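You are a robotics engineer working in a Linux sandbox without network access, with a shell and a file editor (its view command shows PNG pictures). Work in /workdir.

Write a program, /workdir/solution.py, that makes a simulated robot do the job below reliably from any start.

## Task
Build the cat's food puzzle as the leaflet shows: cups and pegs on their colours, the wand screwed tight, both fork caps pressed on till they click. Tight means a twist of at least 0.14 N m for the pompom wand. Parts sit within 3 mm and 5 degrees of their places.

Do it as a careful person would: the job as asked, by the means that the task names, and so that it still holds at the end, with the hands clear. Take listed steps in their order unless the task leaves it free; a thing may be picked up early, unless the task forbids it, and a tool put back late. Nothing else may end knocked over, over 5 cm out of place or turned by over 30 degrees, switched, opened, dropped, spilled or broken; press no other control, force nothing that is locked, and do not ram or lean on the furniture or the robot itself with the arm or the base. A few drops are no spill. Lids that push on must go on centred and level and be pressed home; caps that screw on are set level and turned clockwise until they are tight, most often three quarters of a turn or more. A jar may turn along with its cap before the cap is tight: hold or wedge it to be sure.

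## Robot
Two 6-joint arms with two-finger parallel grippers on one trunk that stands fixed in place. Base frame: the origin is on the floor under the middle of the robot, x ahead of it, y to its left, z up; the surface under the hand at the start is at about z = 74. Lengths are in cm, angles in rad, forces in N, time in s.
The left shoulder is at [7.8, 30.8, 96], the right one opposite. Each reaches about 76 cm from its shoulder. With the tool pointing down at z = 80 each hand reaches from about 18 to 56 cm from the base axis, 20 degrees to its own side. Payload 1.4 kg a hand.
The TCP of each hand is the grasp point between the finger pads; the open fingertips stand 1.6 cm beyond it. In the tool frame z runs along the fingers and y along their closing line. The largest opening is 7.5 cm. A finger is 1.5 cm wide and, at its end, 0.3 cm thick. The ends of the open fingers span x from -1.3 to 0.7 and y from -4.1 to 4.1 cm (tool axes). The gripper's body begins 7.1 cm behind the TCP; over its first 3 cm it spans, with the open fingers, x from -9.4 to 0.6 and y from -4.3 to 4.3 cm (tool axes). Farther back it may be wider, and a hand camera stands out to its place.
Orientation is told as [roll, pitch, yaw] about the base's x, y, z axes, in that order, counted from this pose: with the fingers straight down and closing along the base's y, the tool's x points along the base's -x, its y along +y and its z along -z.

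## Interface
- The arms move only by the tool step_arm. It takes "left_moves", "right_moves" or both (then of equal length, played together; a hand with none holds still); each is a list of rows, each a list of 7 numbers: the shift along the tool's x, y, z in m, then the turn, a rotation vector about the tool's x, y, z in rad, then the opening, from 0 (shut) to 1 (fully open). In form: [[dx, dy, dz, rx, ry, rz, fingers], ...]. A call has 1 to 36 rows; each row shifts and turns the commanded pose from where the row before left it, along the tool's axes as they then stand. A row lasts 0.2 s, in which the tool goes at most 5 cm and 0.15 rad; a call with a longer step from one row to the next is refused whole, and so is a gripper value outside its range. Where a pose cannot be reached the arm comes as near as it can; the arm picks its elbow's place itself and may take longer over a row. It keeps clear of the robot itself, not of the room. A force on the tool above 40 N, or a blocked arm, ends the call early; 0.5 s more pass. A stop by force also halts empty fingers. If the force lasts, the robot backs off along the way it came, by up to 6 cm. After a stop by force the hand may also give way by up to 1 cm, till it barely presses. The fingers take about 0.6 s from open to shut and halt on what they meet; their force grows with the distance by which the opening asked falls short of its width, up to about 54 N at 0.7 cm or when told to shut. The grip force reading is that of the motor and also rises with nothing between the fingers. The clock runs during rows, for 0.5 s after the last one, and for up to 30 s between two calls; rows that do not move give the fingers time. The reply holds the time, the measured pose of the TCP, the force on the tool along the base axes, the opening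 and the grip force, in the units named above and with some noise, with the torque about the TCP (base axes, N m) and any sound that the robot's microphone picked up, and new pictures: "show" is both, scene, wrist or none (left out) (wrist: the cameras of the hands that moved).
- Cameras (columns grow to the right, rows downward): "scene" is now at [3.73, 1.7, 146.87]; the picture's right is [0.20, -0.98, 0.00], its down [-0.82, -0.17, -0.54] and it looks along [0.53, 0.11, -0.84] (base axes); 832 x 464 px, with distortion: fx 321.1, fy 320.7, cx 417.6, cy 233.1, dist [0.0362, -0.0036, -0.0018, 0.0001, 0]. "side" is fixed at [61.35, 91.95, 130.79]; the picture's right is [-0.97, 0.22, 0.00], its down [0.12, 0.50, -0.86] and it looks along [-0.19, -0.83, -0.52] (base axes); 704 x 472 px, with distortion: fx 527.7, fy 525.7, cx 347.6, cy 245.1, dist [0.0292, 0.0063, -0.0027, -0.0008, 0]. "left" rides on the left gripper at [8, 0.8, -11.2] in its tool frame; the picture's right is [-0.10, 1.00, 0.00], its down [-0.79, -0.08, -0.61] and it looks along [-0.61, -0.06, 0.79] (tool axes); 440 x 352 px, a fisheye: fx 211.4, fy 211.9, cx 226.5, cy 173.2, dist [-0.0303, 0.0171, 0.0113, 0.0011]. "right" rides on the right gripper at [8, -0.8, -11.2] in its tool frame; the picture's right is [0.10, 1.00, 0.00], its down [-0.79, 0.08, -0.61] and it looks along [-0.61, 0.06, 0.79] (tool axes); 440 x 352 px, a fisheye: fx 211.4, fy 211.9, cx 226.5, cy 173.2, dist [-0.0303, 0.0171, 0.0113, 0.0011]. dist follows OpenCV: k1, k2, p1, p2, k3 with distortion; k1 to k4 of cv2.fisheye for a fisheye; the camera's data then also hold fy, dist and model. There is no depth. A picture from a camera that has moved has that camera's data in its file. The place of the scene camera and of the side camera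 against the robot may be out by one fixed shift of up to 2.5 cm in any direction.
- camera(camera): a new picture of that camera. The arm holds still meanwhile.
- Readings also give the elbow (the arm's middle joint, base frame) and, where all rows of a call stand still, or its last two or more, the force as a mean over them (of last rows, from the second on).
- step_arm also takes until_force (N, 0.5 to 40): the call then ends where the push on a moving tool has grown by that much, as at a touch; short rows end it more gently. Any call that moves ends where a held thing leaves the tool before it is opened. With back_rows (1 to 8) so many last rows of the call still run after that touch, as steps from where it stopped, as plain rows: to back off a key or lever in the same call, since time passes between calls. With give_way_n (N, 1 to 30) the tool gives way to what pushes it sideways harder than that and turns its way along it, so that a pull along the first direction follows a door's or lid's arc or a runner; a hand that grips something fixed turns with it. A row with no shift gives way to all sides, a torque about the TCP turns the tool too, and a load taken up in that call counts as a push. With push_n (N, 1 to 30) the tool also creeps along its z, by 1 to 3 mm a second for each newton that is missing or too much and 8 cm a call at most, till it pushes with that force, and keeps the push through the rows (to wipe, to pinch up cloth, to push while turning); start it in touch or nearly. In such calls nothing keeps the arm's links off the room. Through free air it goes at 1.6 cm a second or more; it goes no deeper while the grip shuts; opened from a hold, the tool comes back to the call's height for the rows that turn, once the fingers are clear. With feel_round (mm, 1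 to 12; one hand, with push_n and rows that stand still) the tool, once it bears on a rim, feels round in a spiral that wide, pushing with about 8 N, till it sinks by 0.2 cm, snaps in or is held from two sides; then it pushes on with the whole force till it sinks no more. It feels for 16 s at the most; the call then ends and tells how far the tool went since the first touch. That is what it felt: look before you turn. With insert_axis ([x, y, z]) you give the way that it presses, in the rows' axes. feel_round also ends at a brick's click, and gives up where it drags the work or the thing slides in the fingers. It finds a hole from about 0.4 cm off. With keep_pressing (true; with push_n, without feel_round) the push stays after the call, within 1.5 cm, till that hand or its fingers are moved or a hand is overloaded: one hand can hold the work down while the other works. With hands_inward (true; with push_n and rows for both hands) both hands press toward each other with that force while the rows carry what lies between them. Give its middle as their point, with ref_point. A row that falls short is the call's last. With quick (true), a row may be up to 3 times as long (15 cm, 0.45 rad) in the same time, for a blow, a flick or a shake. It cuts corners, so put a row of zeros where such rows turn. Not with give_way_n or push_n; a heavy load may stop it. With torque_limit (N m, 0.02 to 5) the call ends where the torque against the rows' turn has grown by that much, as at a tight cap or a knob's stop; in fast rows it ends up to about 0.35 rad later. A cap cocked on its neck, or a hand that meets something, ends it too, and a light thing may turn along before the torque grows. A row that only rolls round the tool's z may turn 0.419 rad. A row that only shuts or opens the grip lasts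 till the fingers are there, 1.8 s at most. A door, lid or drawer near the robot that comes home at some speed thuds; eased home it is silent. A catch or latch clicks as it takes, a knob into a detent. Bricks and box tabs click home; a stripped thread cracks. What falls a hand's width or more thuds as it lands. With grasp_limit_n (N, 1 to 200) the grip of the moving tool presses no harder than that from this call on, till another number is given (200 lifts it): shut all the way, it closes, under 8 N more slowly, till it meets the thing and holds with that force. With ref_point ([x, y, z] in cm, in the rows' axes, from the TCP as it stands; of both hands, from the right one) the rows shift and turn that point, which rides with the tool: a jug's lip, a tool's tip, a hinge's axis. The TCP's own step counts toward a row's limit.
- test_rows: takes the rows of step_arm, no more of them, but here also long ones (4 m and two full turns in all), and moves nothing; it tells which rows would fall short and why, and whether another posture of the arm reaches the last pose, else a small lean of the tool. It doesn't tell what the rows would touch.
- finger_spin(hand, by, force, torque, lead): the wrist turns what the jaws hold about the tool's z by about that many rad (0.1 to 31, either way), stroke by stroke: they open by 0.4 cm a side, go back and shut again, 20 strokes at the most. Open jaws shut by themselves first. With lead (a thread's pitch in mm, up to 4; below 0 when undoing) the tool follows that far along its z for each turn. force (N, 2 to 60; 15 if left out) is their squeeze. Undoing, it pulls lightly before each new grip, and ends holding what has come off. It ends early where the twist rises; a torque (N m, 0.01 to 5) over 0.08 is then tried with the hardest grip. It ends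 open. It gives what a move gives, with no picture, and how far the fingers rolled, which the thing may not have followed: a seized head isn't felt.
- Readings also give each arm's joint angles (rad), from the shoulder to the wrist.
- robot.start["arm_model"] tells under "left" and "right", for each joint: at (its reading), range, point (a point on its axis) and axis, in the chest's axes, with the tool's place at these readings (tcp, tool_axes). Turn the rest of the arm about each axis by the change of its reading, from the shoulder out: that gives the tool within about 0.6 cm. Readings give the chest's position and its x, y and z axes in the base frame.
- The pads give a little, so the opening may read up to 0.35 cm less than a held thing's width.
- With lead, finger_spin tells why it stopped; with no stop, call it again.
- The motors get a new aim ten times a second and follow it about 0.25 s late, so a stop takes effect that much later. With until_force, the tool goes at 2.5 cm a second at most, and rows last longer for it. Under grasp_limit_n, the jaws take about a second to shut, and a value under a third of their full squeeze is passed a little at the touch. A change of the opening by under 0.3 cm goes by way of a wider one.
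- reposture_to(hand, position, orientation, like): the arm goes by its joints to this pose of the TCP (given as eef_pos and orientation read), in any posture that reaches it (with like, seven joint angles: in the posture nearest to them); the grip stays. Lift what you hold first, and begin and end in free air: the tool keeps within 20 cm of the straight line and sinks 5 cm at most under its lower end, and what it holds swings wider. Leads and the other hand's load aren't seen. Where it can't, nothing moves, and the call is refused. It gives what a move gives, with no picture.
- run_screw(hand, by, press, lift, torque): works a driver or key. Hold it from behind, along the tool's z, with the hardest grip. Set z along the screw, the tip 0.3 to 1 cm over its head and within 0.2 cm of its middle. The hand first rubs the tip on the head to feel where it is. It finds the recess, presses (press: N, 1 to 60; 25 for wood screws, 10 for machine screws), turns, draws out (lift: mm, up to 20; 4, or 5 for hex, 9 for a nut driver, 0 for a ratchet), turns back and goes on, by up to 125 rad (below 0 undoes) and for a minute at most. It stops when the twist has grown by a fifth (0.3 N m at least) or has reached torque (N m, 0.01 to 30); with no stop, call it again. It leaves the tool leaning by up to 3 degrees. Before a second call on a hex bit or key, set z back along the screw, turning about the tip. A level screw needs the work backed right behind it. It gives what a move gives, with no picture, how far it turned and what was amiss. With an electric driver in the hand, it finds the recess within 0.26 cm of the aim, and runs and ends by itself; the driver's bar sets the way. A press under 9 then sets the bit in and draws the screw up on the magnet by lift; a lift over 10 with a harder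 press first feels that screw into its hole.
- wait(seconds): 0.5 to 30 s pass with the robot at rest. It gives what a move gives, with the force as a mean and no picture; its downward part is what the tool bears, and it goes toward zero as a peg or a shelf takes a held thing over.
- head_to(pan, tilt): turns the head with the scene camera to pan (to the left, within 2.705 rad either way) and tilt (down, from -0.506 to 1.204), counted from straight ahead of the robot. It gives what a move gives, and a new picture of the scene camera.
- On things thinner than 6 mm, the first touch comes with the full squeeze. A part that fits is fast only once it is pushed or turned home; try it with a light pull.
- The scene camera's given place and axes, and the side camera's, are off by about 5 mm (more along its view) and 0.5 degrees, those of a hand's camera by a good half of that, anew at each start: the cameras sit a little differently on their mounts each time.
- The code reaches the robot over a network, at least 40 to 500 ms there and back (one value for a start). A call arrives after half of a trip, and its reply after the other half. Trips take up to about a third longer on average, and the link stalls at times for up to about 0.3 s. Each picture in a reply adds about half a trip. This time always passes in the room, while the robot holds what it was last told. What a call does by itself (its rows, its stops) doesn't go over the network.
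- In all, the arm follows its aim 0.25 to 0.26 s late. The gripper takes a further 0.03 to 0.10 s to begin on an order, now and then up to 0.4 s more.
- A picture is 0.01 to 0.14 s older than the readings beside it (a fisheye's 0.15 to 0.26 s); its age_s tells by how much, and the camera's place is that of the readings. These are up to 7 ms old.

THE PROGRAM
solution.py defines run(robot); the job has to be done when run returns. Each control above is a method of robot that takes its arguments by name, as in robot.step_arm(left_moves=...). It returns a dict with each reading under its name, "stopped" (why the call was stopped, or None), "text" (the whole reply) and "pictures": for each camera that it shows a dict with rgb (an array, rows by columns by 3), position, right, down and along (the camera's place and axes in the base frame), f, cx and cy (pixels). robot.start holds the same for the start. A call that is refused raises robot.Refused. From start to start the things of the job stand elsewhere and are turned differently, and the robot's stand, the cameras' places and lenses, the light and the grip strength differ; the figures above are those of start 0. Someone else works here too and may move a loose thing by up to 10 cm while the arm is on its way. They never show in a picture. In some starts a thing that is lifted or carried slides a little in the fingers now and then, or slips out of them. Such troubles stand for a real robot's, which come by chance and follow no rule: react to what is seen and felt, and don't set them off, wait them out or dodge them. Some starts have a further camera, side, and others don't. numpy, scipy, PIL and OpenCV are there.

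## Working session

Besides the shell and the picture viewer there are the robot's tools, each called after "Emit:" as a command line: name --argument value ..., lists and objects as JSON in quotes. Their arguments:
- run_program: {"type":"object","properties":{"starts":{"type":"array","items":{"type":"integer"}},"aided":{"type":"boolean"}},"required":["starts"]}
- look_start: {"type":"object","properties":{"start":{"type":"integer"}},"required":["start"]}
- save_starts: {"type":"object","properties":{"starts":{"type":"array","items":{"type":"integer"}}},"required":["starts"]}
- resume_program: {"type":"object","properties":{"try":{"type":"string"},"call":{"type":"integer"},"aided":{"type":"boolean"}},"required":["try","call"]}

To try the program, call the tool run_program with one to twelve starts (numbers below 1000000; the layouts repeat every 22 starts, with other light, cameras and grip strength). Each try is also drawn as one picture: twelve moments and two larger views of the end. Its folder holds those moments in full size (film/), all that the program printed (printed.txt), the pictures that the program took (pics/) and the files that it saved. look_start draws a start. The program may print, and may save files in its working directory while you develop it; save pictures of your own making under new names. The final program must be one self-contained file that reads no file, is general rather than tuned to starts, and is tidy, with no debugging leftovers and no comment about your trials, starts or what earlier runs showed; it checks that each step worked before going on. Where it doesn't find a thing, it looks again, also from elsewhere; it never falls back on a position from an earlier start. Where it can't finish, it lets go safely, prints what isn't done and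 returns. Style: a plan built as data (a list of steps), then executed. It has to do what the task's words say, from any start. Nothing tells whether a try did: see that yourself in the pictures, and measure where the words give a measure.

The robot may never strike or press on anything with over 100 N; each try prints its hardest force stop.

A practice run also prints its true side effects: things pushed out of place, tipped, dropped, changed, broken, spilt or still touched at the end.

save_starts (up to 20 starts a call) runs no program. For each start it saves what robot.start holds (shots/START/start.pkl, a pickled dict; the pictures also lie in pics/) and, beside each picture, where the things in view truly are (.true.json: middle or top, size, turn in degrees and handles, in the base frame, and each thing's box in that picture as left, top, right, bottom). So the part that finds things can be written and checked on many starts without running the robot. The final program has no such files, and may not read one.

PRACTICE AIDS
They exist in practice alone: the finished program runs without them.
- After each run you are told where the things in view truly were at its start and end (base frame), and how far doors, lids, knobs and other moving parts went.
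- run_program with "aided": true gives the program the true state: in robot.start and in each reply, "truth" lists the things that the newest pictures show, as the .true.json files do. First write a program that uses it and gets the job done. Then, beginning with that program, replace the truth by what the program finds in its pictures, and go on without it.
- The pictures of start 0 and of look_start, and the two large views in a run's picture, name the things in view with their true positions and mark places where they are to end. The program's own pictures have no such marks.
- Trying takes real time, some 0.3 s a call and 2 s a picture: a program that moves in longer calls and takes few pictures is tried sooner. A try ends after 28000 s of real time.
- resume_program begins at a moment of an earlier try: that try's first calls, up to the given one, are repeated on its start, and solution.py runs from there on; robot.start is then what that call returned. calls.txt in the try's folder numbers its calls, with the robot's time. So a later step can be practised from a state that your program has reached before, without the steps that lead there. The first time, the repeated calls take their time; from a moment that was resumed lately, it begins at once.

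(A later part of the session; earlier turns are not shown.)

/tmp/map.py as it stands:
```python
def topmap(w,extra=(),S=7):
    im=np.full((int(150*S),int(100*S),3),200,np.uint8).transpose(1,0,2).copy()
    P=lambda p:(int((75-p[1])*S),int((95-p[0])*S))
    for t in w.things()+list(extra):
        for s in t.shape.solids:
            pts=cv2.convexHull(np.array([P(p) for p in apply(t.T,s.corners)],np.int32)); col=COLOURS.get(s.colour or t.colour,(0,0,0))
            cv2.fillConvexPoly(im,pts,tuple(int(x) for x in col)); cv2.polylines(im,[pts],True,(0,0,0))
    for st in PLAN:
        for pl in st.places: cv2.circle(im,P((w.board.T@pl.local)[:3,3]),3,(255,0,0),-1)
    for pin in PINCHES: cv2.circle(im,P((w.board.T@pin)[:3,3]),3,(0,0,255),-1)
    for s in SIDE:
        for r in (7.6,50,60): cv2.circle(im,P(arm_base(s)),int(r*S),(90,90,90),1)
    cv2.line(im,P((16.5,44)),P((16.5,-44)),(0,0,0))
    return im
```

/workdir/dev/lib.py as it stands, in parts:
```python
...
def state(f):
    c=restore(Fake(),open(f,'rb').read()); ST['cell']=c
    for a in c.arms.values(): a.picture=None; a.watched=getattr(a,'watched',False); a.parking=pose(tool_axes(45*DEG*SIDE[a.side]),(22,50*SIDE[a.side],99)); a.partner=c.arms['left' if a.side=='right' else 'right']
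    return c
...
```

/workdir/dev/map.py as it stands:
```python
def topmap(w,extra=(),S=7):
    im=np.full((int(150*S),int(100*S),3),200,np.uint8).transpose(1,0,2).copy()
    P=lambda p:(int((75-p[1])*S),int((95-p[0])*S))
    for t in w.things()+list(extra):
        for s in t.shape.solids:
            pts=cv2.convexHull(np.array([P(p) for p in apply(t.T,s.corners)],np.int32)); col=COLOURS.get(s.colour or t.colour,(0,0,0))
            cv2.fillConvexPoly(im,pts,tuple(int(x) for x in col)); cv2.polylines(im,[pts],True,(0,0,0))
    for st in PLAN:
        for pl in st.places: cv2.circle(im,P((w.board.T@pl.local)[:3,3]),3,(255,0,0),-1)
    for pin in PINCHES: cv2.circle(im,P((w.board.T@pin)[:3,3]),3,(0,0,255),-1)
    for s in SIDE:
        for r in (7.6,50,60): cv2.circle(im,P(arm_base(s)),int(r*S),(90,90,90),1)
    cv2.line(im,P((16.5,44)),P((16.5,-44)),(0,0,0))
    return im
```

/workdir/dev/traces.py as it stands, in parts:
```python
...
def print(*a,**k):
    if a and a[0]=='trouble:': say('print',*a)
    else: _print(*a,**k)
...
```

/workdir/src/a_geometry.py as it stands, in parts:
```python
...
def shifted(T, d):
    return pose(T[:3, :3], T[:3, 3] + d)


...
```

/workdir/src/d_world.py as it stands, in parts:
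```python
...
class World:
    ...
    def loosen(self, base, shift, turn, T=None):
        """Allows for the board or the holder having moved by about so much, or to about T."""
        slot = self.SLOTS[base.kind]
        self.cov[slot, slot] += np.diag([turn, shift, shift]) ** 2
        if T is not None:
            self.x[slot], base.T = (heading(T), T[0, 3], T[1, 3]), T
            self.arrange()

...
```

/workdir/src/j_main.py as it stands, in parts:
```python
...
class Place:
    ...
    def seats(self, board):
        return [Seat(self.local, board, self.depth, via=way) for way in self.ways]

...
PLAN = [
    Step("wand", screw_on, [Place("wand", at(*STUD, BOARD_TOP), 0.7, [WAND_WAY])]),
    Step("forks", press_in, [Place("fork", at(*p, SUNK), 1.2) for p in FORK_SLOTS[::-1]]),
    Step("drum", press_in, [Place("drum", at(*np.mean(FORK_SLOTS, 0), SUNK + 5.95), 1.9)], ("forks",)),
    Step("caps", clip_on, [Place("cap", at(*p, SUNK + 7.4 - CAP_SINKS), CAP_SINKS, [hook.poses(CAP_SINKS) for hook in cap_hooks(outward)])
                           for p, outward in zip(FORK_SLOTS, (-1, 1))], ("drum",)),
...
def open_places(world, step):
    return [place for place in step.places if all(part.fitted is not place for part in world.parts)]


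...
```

View /workdir/v/a.png

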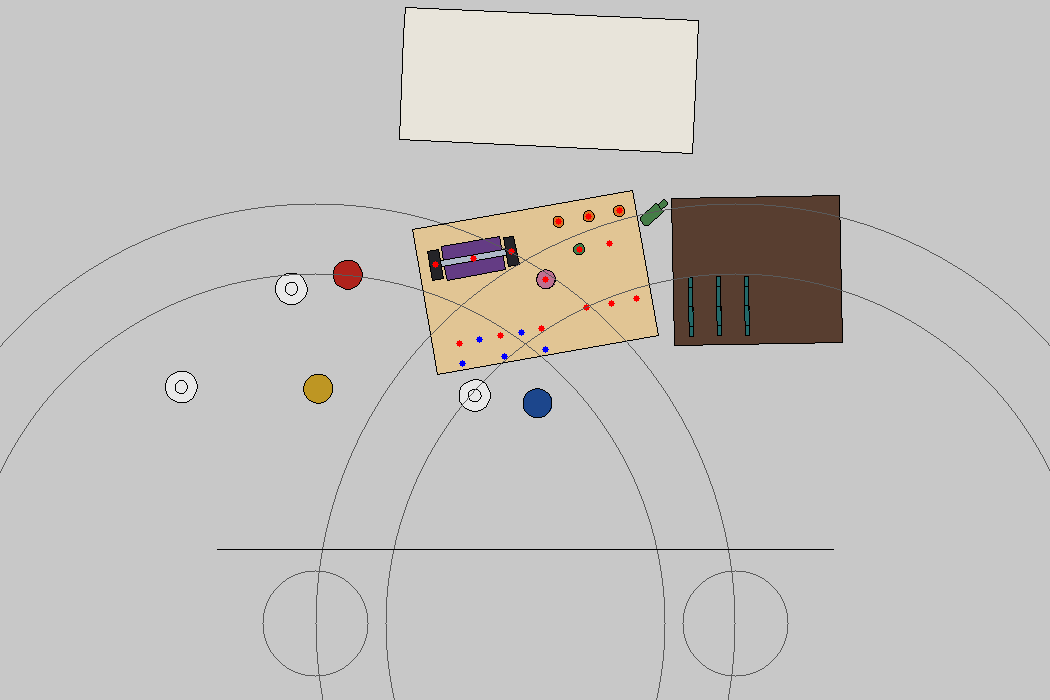

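```bash
cd /workdir && cat /tmp/f2.txt; tail -1 runs/037_start77/printed.txt; grep -a -E 'best_drag|short peg.*->|!!!!' runs/037_start77/say.txt | cut -c1-170 | head; grep -a -E 'best_drag|drag_board' runs/041_start121/say.txt; cat > /tmp/s.py <<'E'
exec(open('/workdir/dev/lib.py').read()); exec(open('/tmp/map.py').read())
c=state('/workdir/runs/041_start121/st/0394.pkl'); w=c.world
p=[p for p in w.parts if p.kind=='short peg' and not p.fitted][0]; B=w.board.T
for d in ((0,0),(0,2),(0,4),(-4,4),(0,7),(-7,4)):
    w.loosen(w.board,0,0,shifted(B,(*d,0))); seat=open_places(w,PLAN[4])[0].seats(w.board)[0]; out=[]
    for f in (route,route_by_hand_over,raking_route,makeshift_route):
        cost,legs=f(w,p,seat,[]); out.append('%.1f'%cost)
    print(d,out,flush=True)
E
python3 /tmp/s.py
```

```text
60
[0.44 0.45 0.46 0.48 0.5  0.51 0.52 0.52 0.52 0.53 0.53 0.54 0.54 0.56 0.56 0.56 0.57 0.58 0.58 0.58 0.59 0.59 0.6  0.6  0.62 0.64 0.64 0.64 0.64 0.64 0.65 0.65 0.65 0.65 0.66 0.66 0.67 0.67 0.67
 0.68 0.69 0.69 0.69 0.7  0.7  0.71 0.71 0.71 0.72 0.72 0.73 0.73 0.73 0.73 0.73 0.73 0.76 0.78 0.78 0.79]
0.630793762885572
[0.44 1.8  7.22 5.49 0.67 0.42 0.13] 0.6891748767888004
not done: pegs
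  29  161s   = best_drag left [0.0 0.0 18.6]d [-27.6 -4.1 0.0]mm
  47  214s   = best_drag left [0.0 0.0 -2.0]d [-18.8 22.1 0.0]mm
  69  262s   = best_drag stay
 409 1006s   = next_carry green short peg at (38.4 -22.4 74.0 y6 l0) right g6 t37 w1.6 -> board(7.0 3.6 1.2 y0 l0) (8s cpu; total cpu 171 wall 1248)
 439 1070s   = next_carry green short peg at (62.0 -6.5 74.1 y-86 l19) right g11 t44 w1.6 -> board(11.4 3.6 1.2 y0 l0) (9s cpu; total cpu 188 wall 1338)
 441 1092s   recover !!!! Trouble: the short peg is not where it was
 533 1354s   recover !!!! Trouble: no way to get at a part for the pegs
 536 1389s   recover !!!! Trouble: no way to get at a part for the pegs
 790 1955s  recover !!!! Trouble: not every part is in its place
 792 1973s   recover !!!! Trouble: no way to get at a part for the pegs
  22  127s   = best_drag left [0.0 0.0 16.5]d [-44.2 -6.5 0.0]mm []
  47  208s   = drag_board miss [0.0 0.0 -1.0]d [-0.2 -9.1 0.0]mm
  47  208s   = best_drag stay
(0, 0) ['inf', 'inf', 'inf', 'inf']
(0, 2) ['inf', 'inf', '19.4', '15.5']
(0, 4) ['9.0', '12.5', '19.3', '15.5']
(-4, 4) ['9.2', '12.1', '19.5', '15.5']
(0, 7) ['9.1', '12.1', '19.2', '15.5']
(-7, 4) ['6.6', '12.5', '19.5', '15.5']
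```

```bash
cd /workdir; ls; wc -l src/*; diff -r src /tmp/src_041 && echo same; cat mk.sh
```

```text
dev
lf
lg
mk.sh
pics
runs
shots
sk
solution.py
src
src_v0
start0
truth.py
v
   173 src/a_geometry.py
   223 src/b_shapes.py
   259 src/c_vision.py
   137 src/d_world.py
   206 src/e_find.py
   589 src/f_plan.py
   359 src/g_arm.py
   181 src/h_cell.py
   446 src/i_skills.py
   218 src/j_main.py
  2791 total
same
#!/bin/sh
# usage: mk.sh final | mk.sh [-s state.pkl] [python statements...]
cd /workdir
if [ "$1" = "final" ]; then cat src/[a-j]_*.py > solution.py; else
S=""; if [ "$1" = "-s" ]; then S=$2; shift 2; fi
cat src/[a-j]_*.py dev/hook.py dev/traces.py > solution.py
if [ -n "$S" ]; then python3 -c "import base64;print('BLOB=%r'%base64.b64encode(open('$S','rb').read()))" >> solution.py; fi
for x in "$@"; do echo "$x" >> solution.py; done; fi
python3 -c "exec(open('solution.py').read(),{})"
```

```bash
cd /workdir; cat src/j_main.py
```

```text
# ----------------------------------------------------------------------------- the plan


@dataclass(eq=False)
class Place:
    """Where a part belongs on the board, how deep it goes in there, and the ways it may come in."""
    kind: str
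    local: np.ndarray
    depth: float
    ways: tuple = ((),)
    colour: str = None

    def seats(self, board):
        return [Seat(self.local, board, self.depth, via=way) for way in self.ways]

    def takes(self, part):
        return part.kind == self.kind and self.colour in (None, part.colour)


@dataclass
class Step:
    """One step of the leaflet, with the skill that fastens its parts and the steps that it builds on."""
    name: str
    fasten: object
    places: list
    needs: tuple = ()


PLAN = [
    Step("wand", screw_on, [Place("wand", at(*STUD, BOARD_TOP), 0.7, [WAND_WAY])]),
    Step("forks", press_in, [Place("fork", at(*p, SUNK), 1.2) for p in FORK_SLOTS[::-1]]),
    Step("drum", press_in, [Place("drum", at(*np.mean(FORK_SLOTS, 0), SUNK + 5.95), 1.9)], ("forks",)),
    Step("caps", clip_on, [Place("cap", at(*p, SUNK + 7.4 - CAP_SINKS), CAP_SINKS, [hook.poses(CAP_SINKS) for hook in cap_hooks(outward)])
                           for p, outward in zip(FORK_SLOTS, (-1, 1))], ("drum",)),
    Step("pegs", press_in, [Place(kind, at(*p, SUNK), 1.2)
                            for kind, colour in (("short peg", "green"), ("tall peg", "orange")) for p in PEG_HOLES[colour]]),
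    Step("fences", press_in, [Place("fence", at(*p, SUNK), 1.2) for p in FENCE_SLOTS]),
    Step("cups", press_in, [Place("cup", at(*p, SUNK), 1.2, colour=colour) for colour, p in CUP_WELLS.items()]),
    Step("lids", press_in, [Place("lid", at(*p, SUNK + 2.3), 0.7) for p in CUP_WELLS.values()], ("cups",)),
]


def open_places(world, step):
    return [place for place in step.places if all(part.fitted is not place for part in world.parts)]


def cramp(world, place, others=()):
    """How hard it is to bring a part into a place, once some others are filled."""
    grasps, things = GRASPS[place.kind], [t for t in world.obstacles() if t.carrier is not None or t not in world.parts]
    things += [Thing(p.kind, SHAPES[p.kind], "wood", world.board.T @ p.local) for p in others if p is not place]
    return min(Choice(world, side, place.kind, seat, grasps, things).best([g.cost for g in grasps])[0]
               for side in SIDE for seat in place.seats(world.board))


def next_carry(cell, places):
    """Chooses a place, a part for it and the first leg of its way there. Places that others would hem in come first."""
    world, options = cell.world, [(np.inf, None, None, None)]
    planners = ((3.0, functools.partial(route, carries=(1,))), (6.5, route), (11.0, route_by_hand_over), (11.0, raking_route), (16.0, makeshift_route))
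    for place in sorted((p for p in places if np.isfinite(cramp(world, p))), key=lambda p: -max(2.0, cramp(world, p, places))):
        pairs = [(part, seat) for part in world.parts if place.takes(part) and not part.fitted and part.T is not None
                 for seat in place.seats(world.board) if is_free(world, seat, part)]
        for enough, planner in planners:
            for part, seat in pairs:
                cost, legs = planner(world, part, seat, cell.shunned)
                if legs:
                    options.append((cost, place, part, legs[0]))
            if min(cost for cost, *_ in options) < enough:
                return min(options, key=lambda entry: entry[0])[1:]
    return min(options, key=lambda entry: entry[0])[1:]


def destination(world, arm, seats):
    """The best of the seats for the part as it sits in the fingers, and the part's turn in it; nothing if none will do."""
    part, grasp, options = arm.held, Grasp(inv(arm.grip), arm.width, LET_GO), [(np.inf, None)]
    for seat in seats:
        choice = Choice(world, arm.side, part.kind, seat, [grasp], world.obstacles(without=[part]))
        cost, _, s = choice.best()
        options.append((cost + seat.cost, (seat, inv(seat.T) @ choice.variants[s])))
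    return min(options, key=lambda entry: entry[0])[1]


def put_down(world, arm, seats):
    """Brings the held part to the best of the seats. In a place of the plan, it is fastened."""
    part, arm.planned, (seat, turn) = arm.held, arm.grip, destination(world, arm, seats)
    place, skill = next(((place, step.fasten) for step in PLAN for place in step.places
                         if place.takes(part) and np.array_equal(place.local, seat.local)), (None, press_in if seat.depth else set_down))
    skill(arm, seat, turn)
    part.fitted = place
    let_go(world, arm, seat, turn)


def recover(cell, trouble, wanted=()):
    """Draws the hands back and takes stock."""
    print("trouble:", trouble)
    for part in cell.world.parts:
        if part.T is not None and part.carrier is None:
            part.put(raised(part.T, max(0.0, TABLE - apply(part.T, part.shape.corners)[:, 2].min())))
    if not isinstance(trouble, Changed):
        try:
            for arm in cell.arms.values():
                if clearance(arm.balls(arm.tool()), arm.obstacles()) < 1.0:
                    arm.rise(4)
            if not cell.loaded_arm():
                cell.review(wanted)
        except Trouble as more:
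            print("trouble:", more)


def empty_hands(cell, wanted):
    """Puts down whatever a hand still holds, at last just anyhow."""
    for attempt in range(6):
        world, arm = cell.world, cell.loaded_arm()
        if arm is None:
            break
        try:
            seats = [seat for seat in resting_places(world, arm.held) if attempt < 2 or not seat.depth]
            if attempt < 4 and destination(world, arm, seats):
                put_down(world, arm, seats)
            else:
                shed(world, arm)
            cell.review(wanted)
        except Trouble as trouble:
            recover(cell, trouble, wanted)


def carry(cell, part, leg, place=None):
    """Picks a part up and takes it one leg on its way, perhaps to a place, minding how it slides in the fingers."""
    world, arm, handed = cell.world, cell.arms[leg.side], leg.handed
    if not leg.grasp.width:
        rake(cell, part, leg)
        return cell.review([part.kind])
    pick(cell, part, leg)
    if leg.seat is None:
        shed(world, arm)
        return cell.review([part.kind])
    seats = place.seats(world.board) if place and leg.seat.local is place.local else [leg.seat]
    for _ in range(5):
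        with contextlib.suppress(Changed):
            if not handed and not destination(world, arm, seats):
                spares = resting_places(world, part)
                handed = not destination(world, arm, spares)
                seats = spares
            if handed:
                seats, arm, handed = [hand_over(world, arm, seats)], arm.partner, False
            else:
                return put_down(world, arm, seats)


def bring_board_near(cell):
    """Draws the board to where the arms can reach its open places, if it doesn't lie there. Loose parts in its way are set aside first."""
    world = cell.world
    jobs = [(place.kind, place.seats(world.board)) for step in PLAN for place in open_places(world, step) if place.kind != "lid"]
    for _ in range(4):
        drag = best_drag(world, jobs, cell.shunned)
        if drag is None:
            break
        try:
            for part in in_the_way(world, drag[2]):
                if leg := way_aside(world, part, cell.shunned):
                    carry(cell, part, leg)
            if not cell.loaded_arm() and not in_the_way(world, drag[2]):
                drag_board(cell, *drag)
        except Trouble as trouble:
            recover(cell, trouble, KINDS)
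        empty_hands(cell, KINDS)


def carry_out(cell, step):
    """Brings the step's parts to their places, one carry after the other."""
    world, mishaps, wanted = cell.world, 0, {place.kind for place in step.places}
    if any(cramp(world, place) > 5.5 for place in open_places(world, step)):
        bring_board_near(cell)
    for _ in range(4 + 5 * len(step.places)):
        empty_hands(cell, wanted)
        places = open_places(world, step)
        if not places or mishaps > 7 or cell.loaded_arm():
            break
        place, part, leg = next_carry(cell, places)
        try:
            if leg is None:
                mishaps += 3
                raise Trouble(f"no way to get at a part for the {step.name}")
            carry(cell, part, leg, place)
            if part.fitted:
                mishaps, cell.shunned = 0, []
        except Trouble as trouble:
            mishaps += 1
            if cell.loaded_arm():
                cell.shunned.append((leg.side, leg.grasp))
            recover(cell, trouble, wanted)
    empty_hands(cell, wanted)


def build(cell):
    """Takes the steps in their order, looks the work over, and makes good what is amiss."""
    for _ in range(2):
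        for step in PLAN:
            if not any(open_places(cell.world, other) for other in PLAN if other.name in step.needs):
                carry_out(cell, step)
        with contextlib.suppress(Trouble):
            cell.inspect()
        if all(part.fitted for part in cell.world.parts):
            break
        cell.shunned = []
        recover(cell, Trouble("not every part is in its place"), KINDS)


def run(robot):
    cell = Cell(robot)
    try:
        cell.survey()
        bring_board_near(cell)
        build(cell)
        cell.park()
    except (Trouble, robot.Refused) as trouble:
        print("giving up:", trouble)
    missing = [step.name for step in PLAN if open_places(cell.world, step)]
    print("not done: " + ", ".join(missing) if missing else "the puzzle is built")
```

```bash
cd /workdir; cat src/h_cell.py
```

```text
# ----------------------------------------------------------------------------- looking round

KIT = ([("wand", "fork")] + [("fork", "fork")] * 2 + [("fence", "teal")] * 3 + [("tall peg", "orange")] * 3 + [("drum", "purple")]
       + [("cup", colour) for colour in CUP_WELLS] + [("lid", "white")] * 3 + [("cap", "black")] * 2 + [("short peg", "green")] * 2)
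HEAD_POSES = [(0.15, 0.95), (0.5, 0.85), (-0.25, 0.85)]
SURE = 0.5


def still_there(world, views, part):
    """Whether pictures show a part in its place. One of wood hardly shows against the board."""
    if support(views, part, world.things())[1] < 15:
        return True
    score, T = best_pose(views, part, world.things(), [part.T], np.diag([0.03] * 3 + [0.12] * 3), 300)
    return score > (0.15 if part.colour == "fork" else 0.3)


class Cell:
    """The robot with its two arms and what it knows of the table."""

    def __init__(self, robot):
        self.robot, self.world = robot, World()
        self.arms = {side: Arm(robot, self.world, side) for side in SIDE}
        self.arms["left"].partner, self.arms["right"].partner = self.arms["right"], self.arms["left"]
        self.shunned = []
        for kind, colour in KIT:
            part = Thing(kind, SHAPES[kind], colour)
            if kind in HOLDER_PLACES:
                part.carrier, part.local = self.world.holder, HOLDER_PLACES[kind][sum(p.kind == kind for p in self.world.parts)]
            self.world.parts.append(part)

    def loaded_arm(self):
        return next((arm for arm in self.arms.values() if arm.held is not None), None)

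    def park(self):
        for arm in sorted(self.arms.values(), key=lambda arm: abs(arm.tool()[1, 3])):
            arm.park()

    def anchor(self, view, base):
        """Fits a head picture's pose to the board and the holder. Returns whether this one shows where it is thought to be."""
        world, wobble = self.world, np.diag([1e-3] * 3 + [0.05] * 3) ** 2
        return world.adopt(view, world.weigh(view, lambda x: nudged(view.given, world.errors("head", x)), wobble,
                                             sorted(world.bases, key=lambda t: t is not base), True))

    def head_view(self, pan, tilt):
        """A head picture with its pose. A base that doesn't show in its place is looked for anew."""
        world, view = self.world, View(self.robot.head_to(pan=pan, tilt=tilt)["pictures"]["scene"])
        view.hands = [t for arm in self.arms.values() for t in arm.body()]
        for base in (world.board, world.holder):
            if base.T is None or not self.anchor(view, base):
                score, T = find_base(view, base, world.parts)
                if score > 0.3:
                    world.loosen(base, 1.5, 0.05, T)
                    self.anchor(view, base)
        return view

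    def survey(self):
        """Finds everything on the table, and learns the errors of arms and cameras."""
        world = self.world
        for arm in self.arms.values():
            arm.move(*arm.way_up(arm.target(), 98)[1:], opening=OPEN, still=1)
        self.park()
        for pan, tilt in HEAD_POSES:
            view = self.head_view(pan, tilt)
            if len(world.bases) == 2:
                break
        else:
            raise Trouble("the board or the holder is not to be seen")
        world.leaflet.T = find_leaflet(view, world.leaflet, world.things())[1]
        for arm in self.arms.values():
            self.calibrate(arm)
        view = self.head_view(*HEAD_POSES[0])
        world.leaflet.T = find_leaflet(view, world.leaflet, world.things())[1]
        self.find_missing(view, KINDS)

    def calibrate(self, arm):
        """Looks at the board from several postures, high above everything."""
        s, base, middle = SIDE[arm.side], arm_base(arm.side), self.world.board.middle
        ahead = math.atan2(*(middle - base)[1::-1])
        own = np.array([36, 38 * s, 0])
        for tilt, yaw, back in ((20, ahead - 0.7 * s, 14), (0, ahead, 14), (40, ahead, 9), (20, ahead + 0.7 * s, 14),
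                                (15, math.atan2(*(middle - own)[1::-1]), norm((middle - own)[:2]))):
            T = pose(tool_axes(yaw, tilt * DEG), (middle[0] - back * math.cos(yaw), middle[1] - back * math.sin(yaw), 94))
            for _ in range(30):
                if arm.room(T) < 2:
                    T = shifted(T, unit(((30, 30 * s, 0) - T[:3, 3]) * (1, 1, 0)))
            arm.travel(T, look=True)
            arm.look_at_fingers()
            arm.look(self.world.board, search=True)
        arm.park()

    def close_view(self, point, base=None, along=UP):
        """A picture of a place from near by, best along a direction, taken by a free hand; nothing if none can see it."""
        options = [(*option, arm) for arm in self.arms.values() if arm.held is None
                   for option in itertools.islice(arm.viewpoints([np.asarray(point, float)], along, arm.partner.body() if arm.partner.held else ()), 1)]
        if options:
            _, T, arm = min(options, key=lambda entry: entry[0])
            arm.partner.park()
            arm.travel(T, opening=WATCHING, look=True)
            return arm.look(base, search=True)

    def find_missing(self, view, wanted):
        """Looks for the parts whose place isn't known: in a head picture, then from near by, and for the wanted kinds all over the table."""
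        world, unsure = self.world, []
        for part in [p for p in world.parts if p.T is None]:
            score, T = (0.0, None) if part in world.last_seen else find_standing(view, part, world.things())
            part.put(T if score > 0.2 else None)
            if score < SURE:
                unsure.append(part)
        for part in unsure:
            if part.T is not None:
                world.lose(part, part.T)
            if part.kind in wanted or part in world.last_seen and world.last_seen[part].vague:
                self.search(part, view, part.kind in wanted)

    def search(self, part, view, everywhere):
        """Examines what looks like a lost part: in a head picture, round its last place, and then all over the table."""
        world, tried, best = self.world, [], (0.38, None)
        last = world.last_seen[part].middle if part in world.last_seen else None
        spots = [np.array([x, y]) for x in (28, 46, 64) for y in (-44, -24, -4, 16, 36, 56) if everywhere]
        spots.sort(key=lambda p: norm(p - ((50, 0) if last is None else last[:2])))
        views = (self.close_view((*spot[:2], TABLE + 2)) for spot in ([] if last is None else [last]) + spots)
        for view in itertools.chain([view], filter(None, views)):
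            for strength, point in sightings(view, part, world.things(), last)[:2]:
                if strength > 0.07 and best[0] < SURE and all(norm(point - p) > 3.5 for p in tried):
                    tried.append(point)
                    best = max(best, self.examine(part, point), key=lambda entry: entry[0])
            if best[0] >= SURE or len(tried) > 7:
                break
        part.put(best[1])
        if part in world.last_seen:
            ghost = world.last_seen[part]
            ghost.vague = False
            if ghost.fitted and part.T is not None:
                home = world.board.T @ ghost.fitted.local
                if norm(part.middle - apply(home, part.shape.middle)) < 0.4 and (part.kind == "drum" or upright(part.T)):
                    part.put(home, world.board)
                    part.fitted = ghost.fitted

    def examine(self, part, point):
        """Looks at a place from above and from the side for a part in any pose. Returns the best score and pose."""
        views, points, along = [], [], UP
        for within in (6.0, 4.0):
            view = self.close_view(point, along=along)
            seen = [] if view is None else sightings(view, part, self.world.things(), point, within + part.shape.radius / 2)
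            if not seen or seen[0][0] < 0.04:
                break
            point, along = seen[0][1], unit(np.cross(UP, point - view.eye))
            views.append(view)
            points.append(point)
        score, T = find_fallen(views, points, part, self.world.things()) if views else (0.0, None)
        if score > 0.38 and part.kind in MOUTHS:
            aside = T[:3, 0 if abs(T[2, 2]) > 0.7 else 2]
            more = (self.close_view(apply(T, part.shape.middle), along=unit(s * aside + 0.6 * UP)) for s in (1, -1))
            T = find_mouth(itertools.chain(views, filter(None, more)), part, T, self.world.things())
        return score, T

    def review(self, wanted=()):
        """Parks the arms and looks whether the loose parts are still in their places."""
        world = self.world
        self.park()
        view = self.head_view(*HEAD_POSES[0])
        for part in world.parts:
            if part.T is not None and part.carrier is None and all(part is not arm.held for arm in self.arms.values()):
                if len(outline(view, part, world.things()).points) > 12:
                    if best_pose([view], part, world.things(), [part.T], level_freedom(0.5, 0.03), 200)[0] < 0.2:
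                        world.lose(part, part.T)
        self.find_missing(view, wanted)

    def inspect(self):
        """Looks at the board from all round. A part that doesn't show in its place is examined, and looked for if it has left it."""
        world, board = self.world, self.world.board
        corners = [(-9, -6), (-8, 5), (9, 6), (10, -5)]
        views = [self.close_view(apply(board.T, (u, v, BOARD_TOP + 3)), board, unit(board.T[:3, :3] @ (u, 2 * v, 16))) for u, v in corners]
        for part in [p for p in world.parts if p.fitted and p.kind in FEET]:
            near = sorted(filter(None, views), key=lambda view: -len(outline(view, part, world.things()).points))[:2]
            if not still_there(world, near, part):
                closer = [self.close_view(part.middle, board, along) for along in (UP, board.T[:3, 0], board.T[:3, 1])]
                if not still_there(world, list(filter(None, closer)), part):
                    world.lose(part, part.T)
```

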